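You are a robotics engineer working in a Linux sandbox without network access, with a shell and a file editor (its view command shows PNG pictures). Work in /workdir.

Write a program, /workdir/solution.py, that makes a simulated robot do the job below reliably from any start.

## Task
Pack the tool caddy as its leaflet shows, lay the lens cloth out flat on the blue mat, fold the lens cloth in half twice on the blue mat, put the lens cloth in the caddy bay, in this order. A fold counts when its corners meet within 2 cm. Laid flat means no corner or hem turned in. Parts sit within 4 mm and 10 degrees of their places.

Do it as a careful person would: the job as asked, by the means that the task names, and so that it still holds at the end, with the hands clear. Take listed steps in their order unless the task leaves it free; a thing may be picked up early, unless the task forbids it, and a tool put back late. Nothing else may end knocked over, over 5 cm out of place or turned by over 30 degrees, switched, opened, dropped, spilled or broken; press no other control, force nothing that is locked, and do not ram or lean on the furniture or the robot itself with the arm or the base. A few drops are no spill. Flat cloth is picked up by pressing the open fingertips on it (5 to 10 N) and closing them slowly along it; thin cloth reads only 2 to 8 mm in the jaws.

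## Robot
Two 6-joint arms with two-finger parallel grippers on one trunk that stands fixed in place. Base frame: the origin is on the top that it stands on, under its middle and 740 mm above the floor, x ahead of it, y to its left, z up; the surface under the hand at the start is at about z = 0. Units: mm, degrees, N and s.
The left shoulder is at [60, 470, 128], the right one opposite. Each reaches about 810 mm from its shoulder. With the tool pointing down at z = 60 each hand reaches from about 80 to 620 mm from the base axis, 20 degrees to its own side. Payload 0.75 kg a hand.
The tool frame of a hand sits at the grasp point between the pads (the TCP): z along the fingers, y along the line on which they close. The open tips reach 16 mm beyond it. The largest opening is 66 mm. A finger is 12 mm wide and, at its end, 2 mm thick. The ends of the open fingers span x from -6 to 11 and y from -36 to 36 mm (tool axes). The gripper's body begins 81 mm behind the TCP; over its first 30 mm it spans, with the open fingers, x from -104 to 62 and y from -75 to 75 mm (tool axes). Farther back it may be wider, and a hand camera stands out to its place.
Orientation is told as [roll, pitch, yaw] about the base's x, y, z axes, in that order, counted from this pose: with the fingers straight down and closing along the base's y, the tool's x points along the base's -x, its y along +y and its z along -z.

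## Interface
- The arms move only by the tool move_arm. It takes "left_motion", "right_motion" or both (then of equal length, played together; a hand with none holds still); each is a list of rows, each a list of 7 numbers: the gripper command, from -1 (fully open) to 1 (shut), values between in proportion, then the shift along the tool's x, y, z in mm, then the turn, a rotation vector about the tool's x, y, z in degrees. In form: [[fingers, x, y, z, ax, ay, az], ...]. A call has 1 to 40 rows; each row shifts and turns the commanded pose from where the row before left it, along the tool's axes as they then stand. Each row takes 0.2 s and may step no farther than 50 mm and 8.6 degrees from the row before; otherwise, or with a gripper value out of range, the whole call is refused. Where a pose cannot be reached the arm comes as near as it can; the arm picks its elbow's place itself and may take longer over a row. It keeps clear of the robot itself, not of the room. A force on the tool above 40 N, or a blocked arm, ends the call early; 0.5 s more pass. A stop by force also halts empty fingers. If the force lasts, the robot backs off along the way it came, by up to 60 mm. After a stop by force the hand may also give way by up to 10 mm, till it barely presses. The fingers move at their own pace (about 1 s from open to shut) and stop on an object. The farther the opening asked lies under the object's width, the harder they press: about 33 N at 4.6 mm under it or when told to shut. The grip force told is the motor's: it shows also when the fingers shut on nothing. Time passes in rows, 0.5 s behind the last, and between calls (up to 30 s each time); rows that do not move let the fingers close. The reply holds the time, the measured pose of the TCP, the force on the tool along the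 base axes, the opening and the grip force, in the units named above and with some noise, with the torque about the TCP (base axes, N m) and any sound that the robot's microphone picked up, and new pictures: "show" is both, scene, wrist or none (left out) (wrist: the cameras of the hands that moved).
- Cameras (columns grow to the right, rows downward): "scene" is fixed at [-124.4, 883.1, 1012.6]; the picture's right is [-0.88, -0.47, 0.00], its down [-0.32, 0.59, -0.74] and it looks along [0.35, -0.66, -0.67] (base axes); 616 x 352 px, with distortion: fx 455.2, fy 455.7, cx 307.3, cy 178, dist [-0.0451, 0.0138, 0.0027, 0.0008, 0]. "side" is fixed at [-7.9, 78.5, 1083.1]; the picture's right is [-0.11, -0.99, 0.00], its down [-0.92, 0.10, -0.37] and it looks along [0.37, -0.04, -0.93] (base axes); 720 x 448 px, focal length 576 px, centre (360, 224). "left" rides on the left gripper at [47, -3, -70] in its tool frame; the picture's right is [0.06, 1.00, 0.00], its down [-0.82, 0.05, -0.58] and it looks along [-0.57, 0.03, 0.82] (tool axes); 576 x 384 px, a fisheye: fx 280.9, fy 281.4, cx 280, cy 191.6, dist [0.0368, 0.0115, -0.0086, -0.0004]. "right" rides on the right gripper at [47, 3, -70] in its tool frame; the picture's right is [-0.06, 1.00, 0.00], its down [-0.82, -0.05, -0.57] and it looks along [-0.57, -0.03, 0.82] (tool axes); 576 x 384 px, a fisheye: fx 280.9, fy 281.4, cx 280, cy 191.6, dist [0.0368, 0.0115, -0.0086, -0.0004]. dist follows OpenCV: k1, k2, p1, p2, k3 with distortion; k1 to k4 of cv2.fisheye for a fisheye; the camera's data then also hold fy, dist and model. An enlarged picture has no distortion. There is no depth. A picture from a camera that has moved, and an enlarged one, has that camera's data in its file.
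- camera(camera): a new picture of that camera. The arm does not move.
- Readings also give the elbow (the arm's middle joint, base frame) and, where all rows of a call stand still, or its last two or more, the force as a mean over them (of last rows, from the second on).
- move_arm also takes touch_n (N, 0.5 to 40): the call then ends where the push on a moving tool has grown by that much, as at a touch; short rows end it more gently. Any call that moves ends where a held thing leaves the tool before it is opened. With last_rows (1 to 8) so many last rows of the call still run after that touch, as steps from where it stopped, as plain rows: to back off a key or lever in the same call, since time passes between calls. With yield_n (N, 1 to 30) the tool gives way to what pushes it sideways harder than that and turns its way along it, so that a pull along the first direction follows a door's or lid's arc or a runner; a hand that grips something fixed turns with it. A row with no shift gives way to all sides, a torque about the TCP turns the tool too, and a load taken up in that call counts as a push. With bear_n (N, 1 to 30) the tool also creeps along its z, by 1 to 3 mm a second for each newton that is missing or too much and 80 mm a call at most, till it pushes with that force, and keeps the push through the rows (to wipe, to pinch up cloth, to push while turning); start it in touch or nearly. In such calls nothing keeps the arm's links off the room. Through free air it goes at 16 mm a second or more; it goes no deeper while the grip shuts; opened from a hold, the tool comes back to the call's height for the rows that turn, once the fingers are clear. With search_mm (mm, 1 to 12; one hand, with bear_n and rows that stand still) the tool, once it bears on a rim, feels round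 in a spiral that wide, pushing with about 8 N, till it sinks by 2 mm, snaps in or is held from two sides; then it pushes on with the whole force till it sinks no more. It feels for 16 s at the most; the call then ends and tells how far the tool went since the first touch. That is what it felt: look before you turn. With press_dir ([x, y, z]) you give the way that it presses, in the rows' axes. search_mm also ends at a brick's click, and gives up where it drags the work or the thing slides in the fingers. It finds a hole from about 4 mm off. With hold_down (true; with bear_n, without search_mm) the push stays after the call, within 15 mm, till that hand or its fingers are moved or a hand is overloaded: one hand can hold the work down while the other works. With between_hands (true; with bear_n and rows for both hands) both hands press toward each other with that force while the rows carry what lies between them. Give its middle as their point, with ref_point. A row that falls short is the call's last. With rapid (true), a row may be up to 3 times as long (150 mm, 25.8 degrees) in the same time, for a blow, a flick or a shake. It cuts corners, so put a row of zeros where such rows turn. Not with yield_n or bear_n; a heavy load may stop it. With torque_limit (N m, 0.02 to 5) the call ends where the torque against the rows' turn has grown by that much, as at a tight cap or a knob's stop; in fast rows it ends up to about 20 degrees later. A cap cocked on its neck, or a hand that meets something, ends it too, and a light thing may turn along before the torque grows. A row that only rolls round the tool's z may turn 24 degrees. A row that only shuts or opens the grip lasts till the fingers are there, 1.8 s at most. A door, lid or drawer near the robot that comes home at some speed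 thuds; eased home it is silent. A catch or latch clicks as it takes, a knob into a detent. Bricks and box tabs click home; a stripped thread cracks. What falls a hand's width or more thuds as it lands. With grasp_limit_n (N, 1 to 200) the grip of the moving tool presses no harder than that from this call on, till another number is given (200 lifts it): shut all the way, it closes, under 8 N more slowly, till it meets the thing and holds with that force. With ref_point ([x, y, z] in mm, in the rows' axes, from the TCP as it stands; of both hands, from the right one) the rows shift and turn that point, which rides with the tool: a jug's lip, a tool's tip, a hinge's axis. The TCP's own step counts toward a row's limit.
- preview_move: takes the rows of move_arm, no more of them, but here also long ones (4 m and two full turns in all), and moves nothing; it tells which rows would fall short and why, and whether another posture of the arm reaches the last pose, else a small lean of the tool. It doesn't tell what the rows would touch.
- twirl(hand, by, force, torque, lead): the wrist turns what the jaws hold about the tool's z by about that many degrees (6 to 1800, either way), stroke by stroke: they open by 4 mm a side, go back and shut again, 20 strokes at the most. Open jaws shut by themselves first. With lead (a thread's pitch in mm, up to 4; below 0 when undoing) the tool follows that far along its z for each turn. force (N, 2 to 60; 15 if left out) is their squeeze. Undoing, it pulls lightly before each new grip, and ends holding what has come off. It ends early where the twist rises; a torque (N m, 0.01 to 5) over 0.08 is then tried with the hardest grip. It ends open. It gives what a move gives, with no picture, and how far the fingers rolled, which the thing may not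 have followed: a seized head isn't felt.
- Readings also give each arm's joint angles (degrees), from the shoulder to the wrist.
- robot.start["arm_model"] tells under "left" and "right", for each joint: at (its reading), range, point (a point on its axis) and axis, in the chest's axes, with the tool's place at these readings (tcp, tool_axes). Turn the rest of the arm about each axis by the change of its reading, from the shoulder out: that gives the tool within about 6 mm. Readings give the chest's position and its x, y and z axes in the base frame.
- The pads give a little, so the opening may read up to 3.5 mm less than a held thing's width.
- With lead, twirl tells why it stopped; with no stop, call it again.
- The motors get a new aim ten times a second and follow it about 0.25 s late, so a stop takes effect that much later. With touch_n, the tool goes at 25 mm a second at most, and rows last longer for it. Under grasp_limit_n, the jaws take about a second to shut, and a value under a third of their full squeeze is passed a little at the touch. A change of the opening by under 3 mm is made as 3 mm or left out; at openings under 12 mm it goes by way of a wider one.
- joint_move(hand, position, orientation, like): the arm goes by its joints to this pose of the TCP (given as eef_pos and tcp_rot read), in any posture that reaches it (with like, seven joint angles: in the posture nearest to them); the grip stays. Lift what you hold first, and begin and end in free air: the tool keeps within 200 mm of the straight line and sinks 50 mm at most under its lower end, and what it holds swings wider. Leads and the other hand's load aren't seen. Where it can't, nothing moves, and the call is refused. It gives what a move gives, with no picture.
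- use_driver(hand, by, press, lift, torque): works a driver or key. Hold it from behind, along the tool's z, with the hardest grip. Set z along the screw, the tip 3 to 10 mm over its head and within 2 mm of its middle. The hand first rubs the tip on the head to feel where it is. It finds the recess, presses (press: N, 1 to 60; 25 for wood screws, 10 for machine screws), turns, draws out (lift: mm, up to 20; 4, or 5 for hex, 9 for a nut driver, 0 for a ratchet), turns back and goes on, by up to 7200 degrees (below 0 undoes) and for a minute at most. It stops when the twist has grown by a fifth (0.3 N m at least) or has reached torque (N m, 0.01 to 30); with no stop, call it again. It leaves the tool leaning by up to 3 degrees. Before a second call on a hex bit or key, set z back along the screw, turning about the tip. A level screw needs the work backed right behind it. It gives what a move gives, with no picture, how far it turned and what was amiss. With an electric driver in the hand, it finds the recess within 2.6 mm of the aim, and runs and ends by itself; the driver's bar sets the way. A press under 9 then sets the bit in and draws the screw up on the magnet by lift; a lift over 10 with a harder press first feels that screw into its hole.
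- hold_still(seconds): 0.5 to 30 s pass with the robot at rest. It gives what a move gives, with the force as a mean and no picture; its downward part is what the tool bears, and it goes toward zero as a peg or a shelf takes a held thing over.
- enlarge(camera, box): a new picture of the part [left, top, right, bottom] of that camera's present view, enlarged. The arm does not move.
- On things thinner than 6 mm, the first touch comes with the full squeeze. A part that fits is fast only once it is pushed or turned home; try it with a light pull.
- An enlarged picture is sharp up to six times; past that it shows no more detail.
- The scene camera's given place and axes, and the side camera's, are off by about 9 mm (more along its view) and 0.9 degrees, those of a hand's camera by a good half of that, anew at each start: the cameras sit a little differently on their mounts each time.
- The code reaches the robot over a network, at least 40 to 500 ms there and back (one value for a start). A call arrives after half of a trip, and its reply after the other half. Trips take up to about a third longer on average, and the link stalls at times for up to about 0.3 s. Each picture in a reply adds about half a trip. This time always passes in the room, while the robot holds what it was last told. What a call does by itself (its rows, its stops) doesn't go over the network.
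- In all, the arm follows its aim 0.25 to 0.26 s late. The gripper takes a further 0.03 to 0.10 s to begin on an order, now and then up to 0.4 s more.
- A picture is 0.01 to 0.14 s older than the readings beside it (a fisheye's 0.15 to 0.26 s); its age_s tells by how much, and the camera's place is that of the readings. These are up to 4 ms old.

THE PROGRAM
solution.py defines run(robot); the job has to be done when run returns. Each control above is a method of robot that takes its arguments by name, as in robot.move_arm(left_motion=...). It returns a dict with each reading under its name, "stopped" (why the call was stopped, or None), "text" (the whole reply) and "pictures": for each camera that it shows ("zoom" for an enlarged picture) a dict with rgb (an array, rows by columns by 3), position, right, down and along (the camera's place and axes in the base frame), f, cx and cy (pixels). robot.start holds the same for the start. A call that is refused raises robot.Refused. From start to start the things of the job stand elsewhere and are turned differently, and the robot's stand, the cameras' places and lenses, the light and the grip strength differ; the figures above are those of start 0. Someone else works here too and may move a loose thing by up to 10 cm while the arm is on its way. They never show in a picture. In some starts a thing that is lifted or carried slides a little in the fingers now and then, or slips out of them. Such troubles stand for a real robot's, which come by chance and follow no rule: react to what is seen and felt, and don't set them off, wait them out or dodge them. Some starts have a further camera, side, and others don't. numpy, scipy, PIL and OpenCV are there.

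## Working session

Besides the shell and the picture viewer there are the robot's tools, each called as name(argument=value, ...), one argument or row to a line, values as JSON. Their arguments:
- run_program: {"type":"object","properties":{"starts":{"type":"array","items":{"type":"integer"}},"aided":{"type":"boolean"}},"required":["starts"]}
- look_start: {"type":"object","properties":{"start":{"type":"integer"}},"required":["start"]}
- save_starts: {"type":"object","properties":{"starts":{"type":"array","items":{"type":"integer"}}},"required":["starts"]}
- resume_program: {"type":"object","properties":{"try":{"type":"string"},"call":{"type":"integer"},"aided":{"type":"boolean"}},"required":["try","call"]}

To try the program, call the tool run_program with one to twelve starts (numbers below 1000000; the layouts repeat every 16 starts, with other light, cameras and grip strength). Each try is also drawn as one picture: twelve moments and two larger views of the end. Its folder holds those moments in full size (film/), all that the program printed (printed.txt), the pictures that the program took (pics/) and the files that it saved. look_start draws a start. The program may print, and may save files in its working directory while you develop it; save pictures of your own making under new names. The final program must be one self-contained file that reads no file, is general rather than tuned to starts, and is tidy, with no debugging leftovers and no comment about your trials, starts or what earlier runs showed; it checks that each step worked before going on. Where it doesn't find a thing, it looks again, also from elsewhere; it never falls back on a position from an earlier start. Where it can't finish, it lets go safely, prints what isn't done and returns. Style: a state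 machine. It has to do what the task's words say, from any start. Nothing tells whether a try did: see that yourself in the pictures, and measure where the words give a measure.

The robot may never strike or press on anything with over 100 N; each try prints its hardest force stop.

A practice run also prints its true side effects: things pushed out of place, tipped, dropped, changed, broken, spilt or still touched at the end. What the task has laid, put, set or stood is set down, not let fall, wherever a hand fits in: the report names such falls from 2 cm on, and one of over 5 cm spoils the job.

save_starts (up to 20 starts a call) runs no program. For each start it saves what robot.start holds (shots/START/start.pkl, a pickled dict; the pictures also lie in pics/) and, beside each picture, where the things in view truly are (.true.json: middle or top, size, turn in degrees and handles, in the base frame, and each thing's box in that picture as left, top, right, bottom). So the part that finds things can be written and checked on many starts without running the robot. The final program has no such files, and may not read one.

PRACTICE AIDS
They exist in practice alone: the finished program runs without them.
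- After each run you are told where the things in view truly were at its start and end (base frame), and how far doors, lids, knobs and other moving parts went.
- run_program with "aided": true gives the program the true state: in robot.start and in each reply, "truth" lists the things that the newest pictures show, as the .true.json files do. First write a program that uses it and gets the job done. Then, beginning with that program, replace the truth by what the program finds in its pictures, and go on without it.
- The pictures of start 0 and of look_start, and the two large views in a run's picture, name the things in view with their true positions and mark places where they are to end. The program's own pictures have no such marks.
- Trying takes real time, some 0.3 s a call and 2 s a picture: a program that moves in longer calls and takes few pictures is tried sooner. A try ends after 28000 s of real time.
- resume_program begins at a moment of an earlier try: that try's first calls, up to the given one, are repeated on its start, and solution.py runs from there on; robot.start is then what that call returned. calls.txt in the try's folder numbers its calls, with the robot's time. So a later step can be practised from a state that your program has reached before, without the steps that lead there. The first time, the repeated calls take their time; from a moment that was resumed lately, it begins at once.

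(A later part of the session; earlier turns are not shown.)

```bash
cd /workdir; ls; wc -l src/*.py dev/*.py
```

```text
aik.py
ba.py
ba2.py
ba3.py
build.py
dev
err.py
fing.py
fingfit.py
fric.py
fric2.py
fric3.py
fric4.py
geo.py
kin.py
lib.py
mont.py
pic.py
pics
runs
shots
solution.py
src
start0
t_cal.py
tmp
  177 src/a_geometry.py
  200 src/b_vision.py
  343 src/c_robot.py
  225 src/d_fixtures.py
   86 src/e_workplace.py
   50 dev/cal1.py
   21 dev/cl1.py
   15 dev/cl2.py
   23 dev/cl3.py
   26 dev/cl4.py
   63 dev/cl5.py
   38 dev/cloth.py
   42 dev/log.py
 1309 total
```

```bash
cd /workdir; cat src/a_geometry.py src/b_vision.py
```

```text
"""Packs the tool caddy, lays out and folds the lens cloth, and puts it in the caddy bay.

Lengths are in mm and angles in degrees. A pose is a 4 x 4 matrix, in the base frame unless
its name says otherwise.
"""

import itertools
from dataclasses import dataclass

import cv2
import numpy as np
from scipy.spatial import ConvexHull
from scipy.spatial.transform import Rotation


class Failed(Exception):
    """A step cannot be finished."""


# ---------------------------------------------------------------- geometry

UP = np.array([0.0, 0.0, 1.0])
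POINTING_DOWN = np.diag([-1.0, 1.0, -1.0])


def turn(vector):
    """Rotation matrix of a rotation vector."""
    return cv2.Rodrigues(np.radians(np.asarray(vector, float)))[0]


def turn_vector(matrix):
    """Rotation vector of a rotation matrix or of a pose."""
    return Rotation.from_matrix(matrix[:3, :3]).as_rotvec(degrees=True)


def about_y(angle):
    c, s = np.cos(np.radians(angle)), np.sin(np.radians(angle))
    return np.array([[c, 0.0, s], [0.0, 1.0, 0.0], [-s, 0.0, c]])


def about_z(angle):
    c, s = np.cos(np.radians(angle)), np.sin(np.radians(angle))
    return np.array([[c, -s, 0.0], [s, c, 0.0], [0.0, 0.0, 1.0]])


def frame(position=(0, 0, 0), rotation=None):
    pose = np.eye(4)
    pose[:3, 3] = position
    if rotation is not None:
        pose[:3, :3] = rotation
    return pose


def upright(x, y, yaw=0.0, z=0.0):
    return frame((x, y, z), about_z(yaw))


def inverse(pose):
    return frame(-pose[:3, :3].T @ pose[:3, 3], pose[:3, :3].T)


def apply(pose, points):
    return np.asarray(points, float) @ pose[:3, :3].T + pose[:3, 3]


def step(six):
    """Pose of a shift and a rotation vector."""
    return frame(six[:3], turn(six[3:]))


def step_between(start, end):
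    """Shift and rotation vector, in the axes of start, that lead to end."""
    change = inverse(start) @ end
    return np.r_[change[:3, 3], turn_vector(change)]


def moved(pose, shift):
    return frame(pose[:3, 3] + shift, pose[:3, :3])


def raised(pose, height):
    return moved(pose, height * UP)


def unit(vectors):
    vectors = np.asarray(vectors, float)
    return vectors / np.maximum(np.linalg.norm(vectors, axis=-1, keepdims=True), 1e-9)


def heading(vector):
    return np.degrees(np.arctan2(vector[1], vector[0]))


def yaw_of(pose):
    return heading(pose[:3, 0])


def tilt_of(pose):
    return np.degrees(np.arccos(np.clip(pose[2, 2], -1, 1)))


def wrap(angle, period=360.0):
    return (angle + period / 2) % period - period / 2


def grid(*axes):
    """All combinations of the given values, one to a row."""
    return np.stack(np.meshgrid(*axes, indexing="ij"), -1).reshape(-1, len(axes)).astype(float)


def span(reach, spacing):
    """Evenly spaced values from -reach to reach, zero among them."""
    count = int(round(reach / spacing))
    return np.arange(-count, count + 1) * float(spacing)


def hand_pose(position, yaw, lean=(0.0, 0.0)):
    """Tool pose with the fingers down, turned by yaw, then leaning toward the vector lean."""
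    return frame(position, turn((lean[1], -lean[0], 0)) @ about_z(yaw) @ POINTING_DOWN)


class Solid:
    """A convex body: its face planes, and points along its edges."""

    def __init__(self, corners, spacing=2.5):
        hull = ConvexHull(np.asarray(corners, float))
        self.corners = hull.points[hull.vertices]
        self.planes = np.unique(hull.equations.round(6), axis=0)
        normals = hull.equations[:, :3]
        samples = []
        for face, neighbours in enumerate(hull.neighbors):
            for slot, other in enumerate(neighbours):
                if other < face or normals[face] @ normals[other] > 0.9999:
                    continue
                a, b = hull.points[np.delete(hull.simplices[face], slot)]
                count = max(1, int(np.linalg.norm(b - a) / spacing))
                for share in (np.arange(count) + 0.5) / count:
                    samples.append((a + share * (b - a), unit(b - a), normals[face], normals[other]))
        self.points, self.tangents, self.normals_a, self.normals_b = np.swapaxes(samples, 0, 1)
        self.creases = (self.normals_a * self.normals_b).sum(1) < 0.5

    def edges(self, eye):
        """Points and tangents of the outline and of the creases that face the eye."""
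        sight = unit(eye - self.points)
        a, b = (sight * self.normals_a).sum(1), (sight * self.normals_b).sum(1)
        seen = (a * b < 0) | (self.creases & (np.minimum(a, b) > 0.1))
        return self.points[seen], self.tangents[seen]

    def entry(self, eye, points, margin=0.0):
        """Share of the way from the eye to each point at which the body is met, or inf."""
        depth = self.planes[:, :3] @ eye + self.planes[:, 3] - margin
        rate = (points - eye) @ self.planes[:, :3].T
        share = -depth / np.where(np.abs(rate) < 1e-9, 1e-9, rate)
        first = np.where(rate <= -1e-9, share, 0.0).max(1)
        last = np.where(rate > -1e-9, share, np.inf).min(1)
        return np.where(first < last, first, np.inf)

    def hides(self, eye, points, margin=0.0):
        return self.entry(eye, points, margin) < 1

    def distance(self, points):
        """Distance of points from the body, never overstated; below zero inside."""
        return (points @ self.planes[:, :3].T + self.planes[:, 3]).max(1)


def ring(radius, height, sides=36):
    angles = np.radians((np.arange(sides) + 0.5) * 360 / sides)
    return np.c_[radius * np.cos(angles), radius * np.sin(angles), np.full(sides, height)]


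def drum(*levels):
    """Round body through the given (radius, height) levels."""
    return Solid(np.vstack([ring(radius, height) for radius, height in levels]))


def block(xs, ys, zs):
    return Solid(grid(xs, ys, zs))


# ---------------------------------------------------------------- pictures

HUES = {"red": (338, 369), "orange": (9, 34), "yellow": (37, 68), "green": (90, 178),
        "blue": (195, 243), "purple": (250, 300)}


def sample(image, pixels):
    """Bilinear values of an image at an array of (column, row) places."""
    pixels = np.asarray(pixels, np.float32)
    flat = pixels.reshape(-1, 2)
    width = 1024
    flat = np.vstack([flat, np.zeros((width - len(flat) % width, 2), np.float32)])
    values = cv2.remap(image, flat.reshape(-1, width, 2), None, cv2.INTER_LINEAR,
                       borderMode=cv2.BORDER_REPLICATE)
    values = values.reshape((-1,) + image.shape[2:])[:pixels.size // 2]
    return values.reshape(pixels.shape[:-1] + image.shape[2:])


def ramp(values, low, high):
    return np.clip((values - low) / (high - low), 0, 1).astype(np.float32)


class Picture:
    """A hand camera's picture with the hand's state when it was taken."""

    def __init__(self, data, side, joints, opening, tool, camera):
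        self.side, self.joints, self.opening = side, joints, opening
        self.tool, self.camera = tool, camera
        self.focal = np.array([data["f"], data.get("fy", data["f"])])
        self.centre = np.array([data["cx"], data["cy"]])
        self.bend = np.r_[np.asarray(data["dist"], float)[3::-1], 1.0]
        self.size = np.array(data["rgb"].shape[1::-1])
        self.rgb = self._balanced(cv2.GaussianBlur(data["rgb"].astype(np.float32), (0, 0), 0.7))
        self.contrast = 16 * np.sqrt(self.rgb)
        self.hue, self.saturation, self.value = cv2.split(cv2.cvtColor(self.rgb, cv2.COLOR_RGB2HSV))

    @staticmethod
    def _balanced(rgb):
        """Takes out the colour cast, so that the grey top comes out grey."""
        pixels = rgb[::4, ::4].reshape(-1, 3) + 1
        pixels = pixels[(pixels.min(1) > 45) & (pixels.max(1) < 240)]
        gain = np.ones(3, np.float32)
        for limit in (0.3, 0.15):
            shown = pixels * gain
            grey = pixels[shown.min(1) > (1 - limit) * shown.max(1)]
            if len(grey) > 200:
                gain = 1 / np.median(grey / grey.mean(1, keepdims=True), axis=0)
        return rgb * gain

    def colour(self, name):
        """How surely each pixel has the named colour, from 0 to 1."""
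        low, high = HUES[name]
        inside = (high - low) / 2 - np.abs(wrap(self.hue - (low + high) / 2))
        return ramp(inside, -2, 2) * ramp(self.saturation, 0.18, 0.32) * ramp(self.value, 18, 34)

    def pixels(self, local):
        """Pixels of points given in the camera's axes."""
        radius = np.hypot(local[..., 0], local[..., 1]) + 1e-9
        angle = np.minimum(np.arctan2(radius, local[..., 2]), 1.5)
        stretch = angle * np.polyval(self.bend, angle ** 2) / radius
        return local[..., :2] * stretch[..., None] * self.focal + self.centre

    def project(self, points):
        return self.pixels(apply(inverse(self.camera), points))

    def on_plane(self, pixels, height):
        """Places at the given height that the pixels show."""
        offset = (np.asarray(pixels, float) - self.centre) / self.focal
        radius = np.linalg.norm(offset, axis=-1, keepdims=True) + 1e-9
        angle = radius.copy()
        for _ in range(4):
            angle = radius / np.polyval(self.bend, angle ** 2)
        rays = np.concatenate([offset / radius * np.sin(angle), np.cos(angle)], -1)
        rays = rays @ self.camera[:3, :3].T
        eye = self.camera[:3, 3]
        return eye + rays * (height - eye[2]) / np.minimum(rays[..., 2:], -0.05)

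    def within(self, pixels, border=4):
        inside = (pixels > border).all(-1) & (pixels < self.size - 1 - border).all(-1)
        return inside & (np.linalg.norm((pixels - self.centre) / self.focal, axis=-1) < 1.08)

    def shows(self, points, margin=2.5):
        """Whether points are in the picture and not behind the hand's own fingers."""
        points = np.asarray(points, float)
        seen = self.within(self.project(points))
        to_tool = inverse(self.tool)
        eye, local = apply(to_tool, self.camera[:3, 3]), apply(to_tool, points[seen])
        free = np.ones(len(local), bool)
        for sign in (-1, 1):
            flip, shift = np.array([1, sign, 1]), np.array([0, self.opening / 2, 0])
            for solid in FINGER:
                free &= ~solid.hides(eye * flip - shift, local * flip - shift, margin)
        seen[seen] = free
        return seen

    def find_edges(self, pixels, normals, reach):
        """Distance along each normal to the likeliest edge within reach, and its strength."""
        offsets = span(reach + 1.5, 0.5)
        line = pixels[:, None] + offsets[:, None] * normals[:, None]
        along = 1.2 * normals[:, None, ::-1] * (-1, 1)
        profile = sum(sample(self.contrast, line + k * along) for k in (-1, 0, 1)) / 3
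        slope = np.linalg.norm(profile[:, 4:] - profile[:, :-4], axis=2)
        before, here, after = slope[:, :-2], slope[:, 1:-1], slope[:, 2:]
        offsets = offsets[3:-3]
        merit = np.sqrt(here) * np.exp(-0.5 * (offsets / (0.7 * reach)) ** 2)
        merit *= (here > before) & (here >= after)
        pick = np.arange(len(pixels)), merit.argmax(1)
        curve = np.minimum(before[pick] - 2 * here[pick] + after[pick], -1e-6)
        fine = np.clip(0.25 * (before[pick] - after[pick]) / curve, -0.25, 0.25)
        return offsets[pick[1]] + fine, here[pick] * (merit[pick] > 0)


@dataclass
class Fit:
    pose: np.ndarray        # of the thing, with the camera where it is believed to be
    change: np.ndarray      # from the expected pose, in the thing's own axes
    spread: np.ndarray      # covariance of that change
    matches: int            # edge points that lie on the model
    share: float            # their share of the points that were in view


def fit_edges(picture, edges, expected, spread, start=None, reaches=(6, 4, 3, 2, 2), masked=None):
    """Aligns a model with the edges in a picture, near the pose that is expected.

    edges(eye) gives the model's visible points and tangents in its own axes; masked(points)
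    tells which base-frame points cannot be seen.
    """
    change = np.zeros(6) if start is None else step_between(expected, start)
    prior = np.linalg.inv(spread)
    to_camera = inverse(picture.camera) @ expected
    information, matches, share = prior, 0, 0.0
    for reach in reaches:
        local = to_camera @ step(change)
        points, tangents = edges(inverse(local)[:3, 3])
        pixels = picture.pixels(apply(local, points))
        seen = picture.within(pixels, reach + 2)
        if masked:
            seen &= ~masked(apply(picture.camera @ local, points))
        if seen.sum() < 8:
            break
        points, pixels = points[seen], pixels[seen]
        along = picture.pixels(apply(local, points + 0.2 * tangents[seen])) - pixels
        normals = unit(along[:, ::-1] * (-1, 1))
        offsets, strength = picture.find_edges(pixels, normals, reach)
        found = pixels + offsets[:, None] * normals
        trust = ramp(strength, 4, 14)

        def misfit(six):
            return ((picture.pixels(apply(to_camera @ step(six), points)) - found) * normals).sum(1)

        errors = misfit(change)
        slopes = np.stack([(misfit(change + 0.01 * axis) - errors) / 0.01 for axis in np.eye(6)], 1)
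        for scale in (reach / 2, reach / 3, reach / 4, reach / 5):
            weights = trust / (1 + (errors / scale) ** 2) / max(1.0, reach / 2.5) ** 2
            information = prior + slopes.T @ (slopes * weights[:, None])
            update = -np.linalg.solve(information, slopes.T @ (weights * errors) + prior @ change)
            change, errors = change + update, errors + slopes @ update
        matches = int(((np.abs(errors) < 0.8) & (trust > 0.3)).sum())
        share = matches / len(errors)
    return Fit(expected @ step(change), change, np.linalg.inv(information), matches, share)


def best_pose(picture, poses, marks):
    """The pose under which marked points best cover their maps, and its mean score.

    marks is a list of (points in the thing's axes, map of the picture, weight).
    """
    local = inverse(picture.camera) @ np.asarray(poses)
    total = np.zeros(len(local))
    for points, image, weight in marks:
        if len(points):
            seen = points @ np.swapaxes(local[:, :3, :3], 1, 2) + local[:, None, :3, 3]
            total += weight * sample(image, picture.pixels(seen)).mean(1)
    best = int(total.argmax())
    return poses[best], total[best] / sum(max(weight, 0) for _, _, weight in marks)


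def steps(sixes):
    """Poses of many shifts and rotation vectors."""
    poses = np.tile(np.eye(4), (len(sixes), 1, 1))
    poses[:, :3, :3] = Rotation.from_rotvec(sixes[:, 3:], degrees=True).as_matrix()
    poses[:, :3, 3] = sixes[:, :3]
    return poses


def search(picture, pose, spread, marks, count=1500, rounds=4):
    """Looks round a pose, as far as its covariance allows, for the best cover of the marks."""
    draws = np.random.default_rng(0).standard_normal((rounds, count, 6))
    draws[:, 0] = 0
    root = np.linalg.cholesky(spread)
    score = 0.0
    for number, draw in enumerate(draws):
        pose, score = best_pose(picture, pose @ steps(draw @ root.T * 0.45 ** number), marks)
    return pose, score


def blurred(image, pixels):
    return cv2.GaussianBlur(image, (0, 0), pixels)
```

```bash
cd /workdir; cat src/c_robot.py
```

```text
# ---------------------------------------------------------------- the robot

UPPER_ARM, FOREARM, HAND_LENGTH, ELBOW_OFFSET = 305.9, 300.0, 199.7, 11.22
JOINT_LOW = np.array([-170.0, -100.0, 15.0, -80.0, 8.0, -168.0])
JOINT_HIGH = np.array([170.0, 68.0, 172.0, 80.0, 123.0, 168.0])
WIDEST = 66.0
CAMERA_PLACE = np.array([47.0, 0.0, -70.0])

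# A finger in tool axes, with y counted outward from its gripping face.
TIP = np.array([3.9, 0.0, 15.0])
TIP_NEAR, TIP_FAR = np.array([8.86, 1.62, 15.0]), np.array([-1.03, -0.1, 15.0])
RISE_NEAR, RISE_FAR = np.array([0.2, 0.446, -1.0]), np.array([-0.363, 0.103, -1.0])
FINGER = [
    Solid([(near[0] if a else far[0], near[1] if b else far[1], near[2])
           for near, far in ((TIP_NEAR + d * RISE_NEAR, TIP_FAR + d * RISE_FAR) for d in (0, 80))
           for a in (0, 1) for b in (0, 1)]),
    Solid(np.vstack([grid((-20, 19), (6, 27), (-35,)), grid((-26, 29), (7, 33), (-47,)),
                     grid((-30, 29), (9, 40), (-65,)), grid((-30, 20), (9, 42), (-81,))])),
]


def gaze(target, distance, yaw, ahead=0.0, aside=0.0, slant=42.0):
    """Tool pose from which the hand's camera sees a target, slant degrees off the fingers' line.

    The fingers lean by ahead toward where the camera looks, and by aside to the left of that.
    """
    rotation = hand_pose((0, 0, 0), yaw, about_z(yaw) @ (ahead, aside, 0))[:3, :3]
    sight = about_y(-slant)[:, 2]
    return frame(target - rotation @ (distance * sight + CAMERA_PLACE), rotation)


def forward(shoulder, joints, lengths=(UPPER_ARM, FOREARM)):
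    """Tool pose at the six joint angles, from the waist to the wrist's twist."""
    waist = about_z(joints[0])
    forearm = waist @ about_y(joints[1] + joints[2])
    hand = forearm @ about_z(joints[3]) @ about_y(joints[4]) @ about_z(joints[5])
    elbow = shoulder + lengths[0] * (waist @ about_y(joints[1] + ELBOW_OFFSET))[:, 2]
    return frame(elbow + lengths[1] * forearm[:, 2] + HAND_LENGTH * hand[:, 2], hand)


def backward(shoulder, pose, lengths=(UPPER_ARM, FOREARM)):
    """Joint angles for a tool pose, elbow up. Out of reach, the arm is stretched toward it."""
    wrist = pose[:3, 3] - HAND_LENGTH * pose[:3, 2] - shoulder
    reach = np.linalg.norm(wrist)
    slope = np.degrees(np.arctan2(np.hypot(wrist[0], wrist[1]), wrist[2]))
    upper, fore = (np.degrees(np.arccos(np.clip((a * a + reach ** 2 - b * b) / (2 * a * reach), -1, 1)))
                   for a, b in (lengths, lengths[::-1]))
    hand = (about_z(heading(wrist)) @ about_y(slope + fore)).T @ pose[:3, :3]
    return np.array([heading(wrist), slope - upper - ELBOW_OFFSET, upper + fore + ELBOW_OFFSET,
                     heading(hand[:, 2]), tilt_of(hand), heading((-hand[2, 0], hand[2, 1]))])


def loads(joints):
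    """Rough torque of the arm's own weight on each joint, in N m."""
    upper, fore = np.radians([joints[1] + ELBOW_OFFSET, joints[1] + joints[2]])
    roll, pitch = np.radians(joints[3:5])
    hand = np.sin(fore) * np.cos(pitch) + np.cos(fore) * np.cos(roll) * np.sin(pitch)
    elbow = 3.5 * np.sin(fore) + 0.7 * hand
    on_pitch = np.sin(fore) * np.cos(roll) * np.cos(pitch) + np.cos(fore) * np.sin(pitch)
    on_roll = -np.sin(fore) * np.sin(roll) * np.sin(pitch)
    return np.array([0, elbow + 6.3 * np.sin(upper), elbow, 0.7 * on_roll, 0.7 * on_pitch, 0])


class Calibration:
    """Kalman filter over what the readings leave out, and over the places of caddy and mat.

    An arm's errors are its joint offsets, the shift and tilt of its foot, the shift and turn of
    its camera's mount, the sag of its joints under load, and the lengths of its two links.
    """

    ARM_GUESS = np.r_[np.zeros(20), -0.45, -0.48, 0.0, 0.4, 1.0]
    ARM_SPREAD = np.r_[1.0, 0.7, 0.7, 2.5, 2.5, 3.0, 5, 5, 2, 0.3, 0.3, 5, 5, 5, 0.45, 0.45, 0.45,
                       0.001, 0.05, 0.1, 0.3, 0.3, 0.001, 1.0, 1.0]
    WOBBLE = np.array([0.4, 0.4, 0.4, 0.1, 0.1, 0.1])

    def __init__(self, start):
        size = len(self.ARM_SPREAD)
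        self.part = {"right": slice(0, size), "left": slice(size, 2 * size),
                     "caddy": slice(2 * size, 2 * size + 3), "mat": slice(2 * size + 3, 2 * size + 6)}
        self.state = np.r_[self.ARM_GUESS, self.ARM_GUESS, np.zeros(6)]
        self.covariance = np.diag(np.r_[self.ARM_SPREAD, self.ARM_SPREAD, np.ones(6)] ** 2)
        self.shoulder, self.mount = {}, {}
        for side in ("left", "right"):
            self.shoulder[side] = np.add(start["arm_model"][side]["point"][1], start["chest position"])
            data = start["pictures"][side]
            axes = Rotation.from_matrix(np.c_[data["right"], data["down"], data["along"]])
            self.mount[side] = inverse(read_pose(start, side)) @ frame(data["position"], axes.as_matrix())

    def _arm(self, side, state=None):
        errors = (self.state if state is None else state)[self.part[side]]
        foot = frame(self.shoulder[side] + errors[6:9], turn(np.r_[errors[9:11], 0]))
        return errors[:6], errors[17:23], foot, errors[23:25] + (UPPER_ARM, FOREARM)

    def tool(self, side, joints, state=None):
        """Where the tool truly is when the joints read so."""
        offsets, sag, foot, lengths = self._arm(side, state)
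        return foot @ forward(0.0, joints + offsets + sag * loads(joints + offsets), lengths)

    def joints(self, side, tool):
        """What the joints must read for the tool to truly be at a pose."""
        offsets, sag, foot, lengths = self._arm(side)
        joints = backward(0.0, inverse(foot) @ tool, lengths)
        return joints - sag * loads(joints) - offsets

    def camera_in_tool(self, side, state=None):
        errors = (self.state if state is None else state)[self.part[side]]
        return frame(self.mount[side][:3, 3] + errors[11:14], turn(errors[14:17]) @ self.mount[side][:3, :3])

    def place(self, name, state=None):
        return upright(*(self.state if state is None else state)[self.part[name]])

    def put(self, name, pose, spread=(12.0, 12.0, 3.0)):
        """Forgets where a thing was and takes it to be near a pose."""
        part = self.part[name]
        self.state[part] = pose[0, 3], pose[1, 3], yaw_of(pose)
        self.covariance[part, :] = self.covariance[:, part] = 0
        self.covariance[part, part] = np.diag(np.square(spread))

    def refresh(self, picture):
        picture.tool = self.tool(picture.side, picture.joints)
        picture.camera = picture.tool @ self.camera_in_tool(picture.side)

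    def expect(self, picture, thing):
        """Expected pose of a thing in a picture, its covariance, and its slopes to the state.

        The thing is "caddy", "mat", "fingers", or a pose that is taken as exact.
        """
        self.refresh(picture)

        def seen(state, wobble=np.zeros(6)):
            mount = self.camera_in_tool(picture.side, state)
            if isinstance(thing, str) and thing == "fingers":
                return inverse(mount @ step(0.1 * wobble))
            target = self.place(thing, state) if isinstance(thing, str) else thing
            return inverse(self.tool(picture.side, picture.joints, state) @ step(wobble) @ mount) @ target

        now = seen(self.state)
        slopes = np.stack([step_between(now, seen(self.state + 0.01 * axis)) / 0.01
                           for axis in np.eye(len(self.state))], 1)
        noise = np.stack([step_between(now, seen(self.state, axis)) for axis in np.diag(self.WOBBLE)], 1)
        return picture.camera @ now, slopes @ self.covariance @ slopes.T + noise @ noise.T, slopes

    def learn(self, fit, spread, slopes):
        gain = self.covariance @ slopes.T @ np.linalg.inv(spread)
        self.state = self.state + gain @ fit.change
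        self.covariance = self.covariance - gain @ (spread - fit.spread) @ gain.T


def read_pose(reply, side):
    rotation = Rotation.from_euler("xyz", reply[side + "_tcp_rot"], degrees=True).as_matrix()
    return frame(reply[side + "_eef_pos"], rotation @ POINTING_DOWN)


class Friction:
    """How far each joint's command must lead it to move it, either way. Learnt on the go."""

    BASE = np.array([[-0.11, -0.68, -0.2, -0.1, -0.22, -0.1], [0.11, 0.26, 0.08, 0.1, 0.24, 0.1]])
    PER_LOAD = np.array([[0, -0.25, -0.18, 0, 0, 0], [0, -0.07, 0.0, 0, 0, 0]])

    def __init__(self):
        self.learnt = np.zeros((2, 6))

    def lead(self, joints, ways):
        """Leads for joints that turn down (-1), rest (0) or turn up (1)."""
        down, up = self.BASE + self.PER_LOAD * loads(joints) + self.learnt
        return (up + down) / 2 + ways * np.maximum(up - down, 0) / 2

    def learn(self, wanted, reached, ways):
        for row, way in enumerate((-1, 1)):
            self.learnt[row] += 0.2 * (ways == way) * np.clip(wanted - reached, -0.4, 0.4)
        self.learnt = np.clip(self.learnt, -1.2, 1.2)


class Arm:
    """One arm, moved in true poses."""

    def __init__(self, robot, calibration, side):
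        self.robot, self.calibration, self.side = robot, calibration, side
        self.shoulder = calibration.shoulder[side]
        self.friction = Friction()
        self.grip = -1.0
        self.read(robot.start)
        self.aim = self.joints.copy()

    def read(self, reply):
        self.joints = backward(self.shoulder, read_pose(reply, self.side))
        self.opening = reply[self.side + "_grip_width"]
        self.squeeze = reply[self.side + "_grip_force"]
        self.force = np.array(reply.get(self.side + "_mean force") or reply[self.side + "_force"])

    @property
    def pose(self):
        return self.calibration.tool(self.side, self.joints)

    def reaches(self, pose):
        joints = self.calibration.joints(self.side, pose)
        return bool((joints >= JOINT_LOW).all() and (joints <= JOINT_HIGH).all())

    def set_opening(self, width):
        self.grip = float(np.clip(1 - 2 * width / WIDEST, -1, 1))

    def reset_aim(self):
        """Gives the arm a known command again, after a stop has changed it."""
        aim = self.joints + self.friction.lead(self.joints, 0)
        pose = forward(self.shoulder, aim)
        angles = Rotation.from_matrix(pose[:3, :3] @ POINTING_DOWN).as_euler("xyz", degrees=True)
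        self.read(self.robot.joint_move(hand=self.side, position=pose[:3, 3].tolist(),
                                        orientation=angles.tolist()))
        self.aim = aim

    def _polar(self, pose):
        """Bearing, radius, height, lean and twist of a pose, as seen from the shoulder."""
        offset = pose[:3, 3] - self.shoulder
        hand = about_z(-heading(offset)) @ pose[:3, :3]
        axis = np.cross(-UP, hand[:, 2])
        lean = unit(axis) * np.degrees(np.arctan2(np.linalg.norm(axis), -hand[2, 2]))
        twist = yaw_of(POINTING_DOWN @ turn(-lean) @ hand)
        twist += 360 * round((self.calibration.joints(self.side, pose)[5] - twist) / 360)
        return np.r_[heading(offset), np.hypot(*offset[:2]), offset[2], lean, twist]

    def line(self, start, end, pace, swing=False, count=None):
        """Poses from start to end, pace apart: straight, or swinging round the shoulder."""
        a, b = self._polar(start), self._polar(end)
        length = max(np.linalg.norm(end[:3, 3] - start[:3, 3]), swing * abs(b[0] - a[0]) * 5)
        turning = np.linalg.norm(b[3:] - a[3:]) + abs(b[0] - a[0]) * swing
        poses = []
        for share in np.linspace(0, 1, (count or int(max(length / pace, turning / 7)) + 1) + 1)[1:]:
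            c = a + share * (b - a)
            position = self.shoulder + about_z(c[0]) @ (c[1], 0, c[2])
            if not swing:
                position = start[:3, 3] + share * (end[:3, 3] - start[:3, 3])
            bearing = about_z(heading(position - self.shoulder))
            poses.append(frame(position, bearing @ turn(c[3:6]) @ POINTING_DOWN @ about_z(c[6])))
        return poses

    def through(self, poses, pace, swing=False):
        corners = [self.pose] + list(poses)
        return [pose for a, b in zip(corners, corners[1:]) for pose in self.line(a, b, pace, swing)]

    @property
    def stiffness(self):
        """Force in N with which the tool presses for each mm that it is sent into the table."""
        return min(5.0, 3.5e5 / np.sum((self.pose[:2, 3] - self.shoulder[:2]) ** 2))

    def aims(self, poses, relax=True):
        """Joint commands that lead the arm along the poses; relaxed, it ends without any lead."""
        anchor, ways, aims = self.joints.copy(), np.zeros(6), []
        for pose in poses:
            joints = np.clip(self.calibration.joints(self.side, pose), JOINT_LOW - 2, JOINT_HIGH + 2)
            turning = np.abs(joints - anchor) > 0.04
            ways = np.where(turning, np.sign(joints - anchor), ways)
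            anchor = np.where(turning, joints, anchor)
            aims.append(joints + self.friction.lead(joints, ways))
        self.wanted = joints, ways
        return aims + [aims[-1]] * 2 + [joints + self.friction.lead(joints, 0 if relax else ways)]

    def row(self, start, end):
        return step_between(forward(self.shoulder, start), forward(self.shoulder, end))

    def picture(self, reply):
        tool = self.pose
        return Picture(reply["pictures"][self.side], self.side, self.joints, self.opening, tool,
                       tool @ self.calibration.camera_in_tool(self.side))


class Body:
    """Both arms, and the calls that move them."""

    def __init__(self, robot):
        self.robot = robot
        self.calibration = Calibration(robot.start)
        self.left, self.right = (Arm(robot, self.calibration, side) for side in ("left", "right"))
        self.reply = robot.start

    def play(self, aims, look=False, grips=None, **options):
        """Plays joint commands, a list for each arm, together. Tells whether they ran through."""
        count = max(map(len, aims.values()))
        rows = {arm: [] for arm in aims}
        last = {arm: arm.aim for arm in aims}
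        for index in range(count):
            goal = {arm: path[min(index, len(path) - 1)] for arm, path in aims.items()}
            sizes = [np.linalg.norm(arm.row(last[arm], goal[arm]).reshape(2, 3), axis=1) for arm in aims]
            pieces = int(np.max(np.array(sizes) / (45.0, 8.0))) + 1
            for arm in aims:
                if grips and arm in grips:
                    arm.grip = float(grips[arm][min(index, len(grips[arm]) - 1)])
                path = np.linspace(last[arm], goal[arm], pieces + 1)
                rows[arm] += [[arm.grip] + arm.row(a, b).tolist() for a, b in zip(path, path[1:])]
            last = goal
        total = len(next(iter(rows.values())))
        for first in range(0, total, 40):
            call = {arm.side + "_motion": rows[arm][first:first + 40] for arm in aims}
            if look and first + 40 >= total:
                call["show"] = "wrist"
            self.take(self.robot.move_arm(**call, **options))
            if self.reply["stopped"] or "out of reach" in self.reply["text"]:
                for arm in aims:
                    arm.reset_aim()
                return False
        for arm in aims:
            arm.aim = last[arm]
        return True

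    def take(self, reply):
        self.reply = reply
        self.left.read(reply)
        self.right.read(reply)

    def follow(self, paths, look=False, free=True, **options):
        """Leads each arm along its poses. In free air, the outcome teaches it its friction."""
        done = self.play({arm: arm.aims(poses, free) for arm, poses in paths.items()}, look, **options)
        if done and free:
            for arm in paths:
                arm.friction.learn(arm.wanted[0], arm.joints, arm.wanted[1])
        return done

    def move(self, arm, *poses, pace=25.0, swing=False, **options):
        return self.follow({arm: arm.through(poses, pace, swing)}, **options)

    def settle(self, arm, pose, across=0.5, along=1.0, angle=0.4, tries=6):
        """Corrects the tool's pose in small moves until it is as close as asked."""
        for _ in range(tries + 1):
            shift = pose[:3, 3] - arm.pose[:3, 3]
            twist = np.linalg.norm(step_between(arm.pose, pose)[3:])
            if np.hypot(*shift[:2]) < across and abs(shift[2]) < along and twist < angle:
                return True
            if not self.move(arm, pose, pace=8):
                break
        return False

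    def wait(self, arm, rows=1, **options):
        return self.play({arm: [arm.aim] * rows}, **options)

    def look(self, arm):
        """A picture from the arm's camera, with the arm at rest."""
        while arm.side not in self.reply.get("pictures", ()) or self.reply is self.robot.start:
            self.wait(arm, look=True)
        picture = arm.picture(self.reply)
        self.reply = {**self.reply, "pictures": {name: data for name, data in self.reply["pictures"].items()
                                                 if name != arm.side}}
        return picture
```

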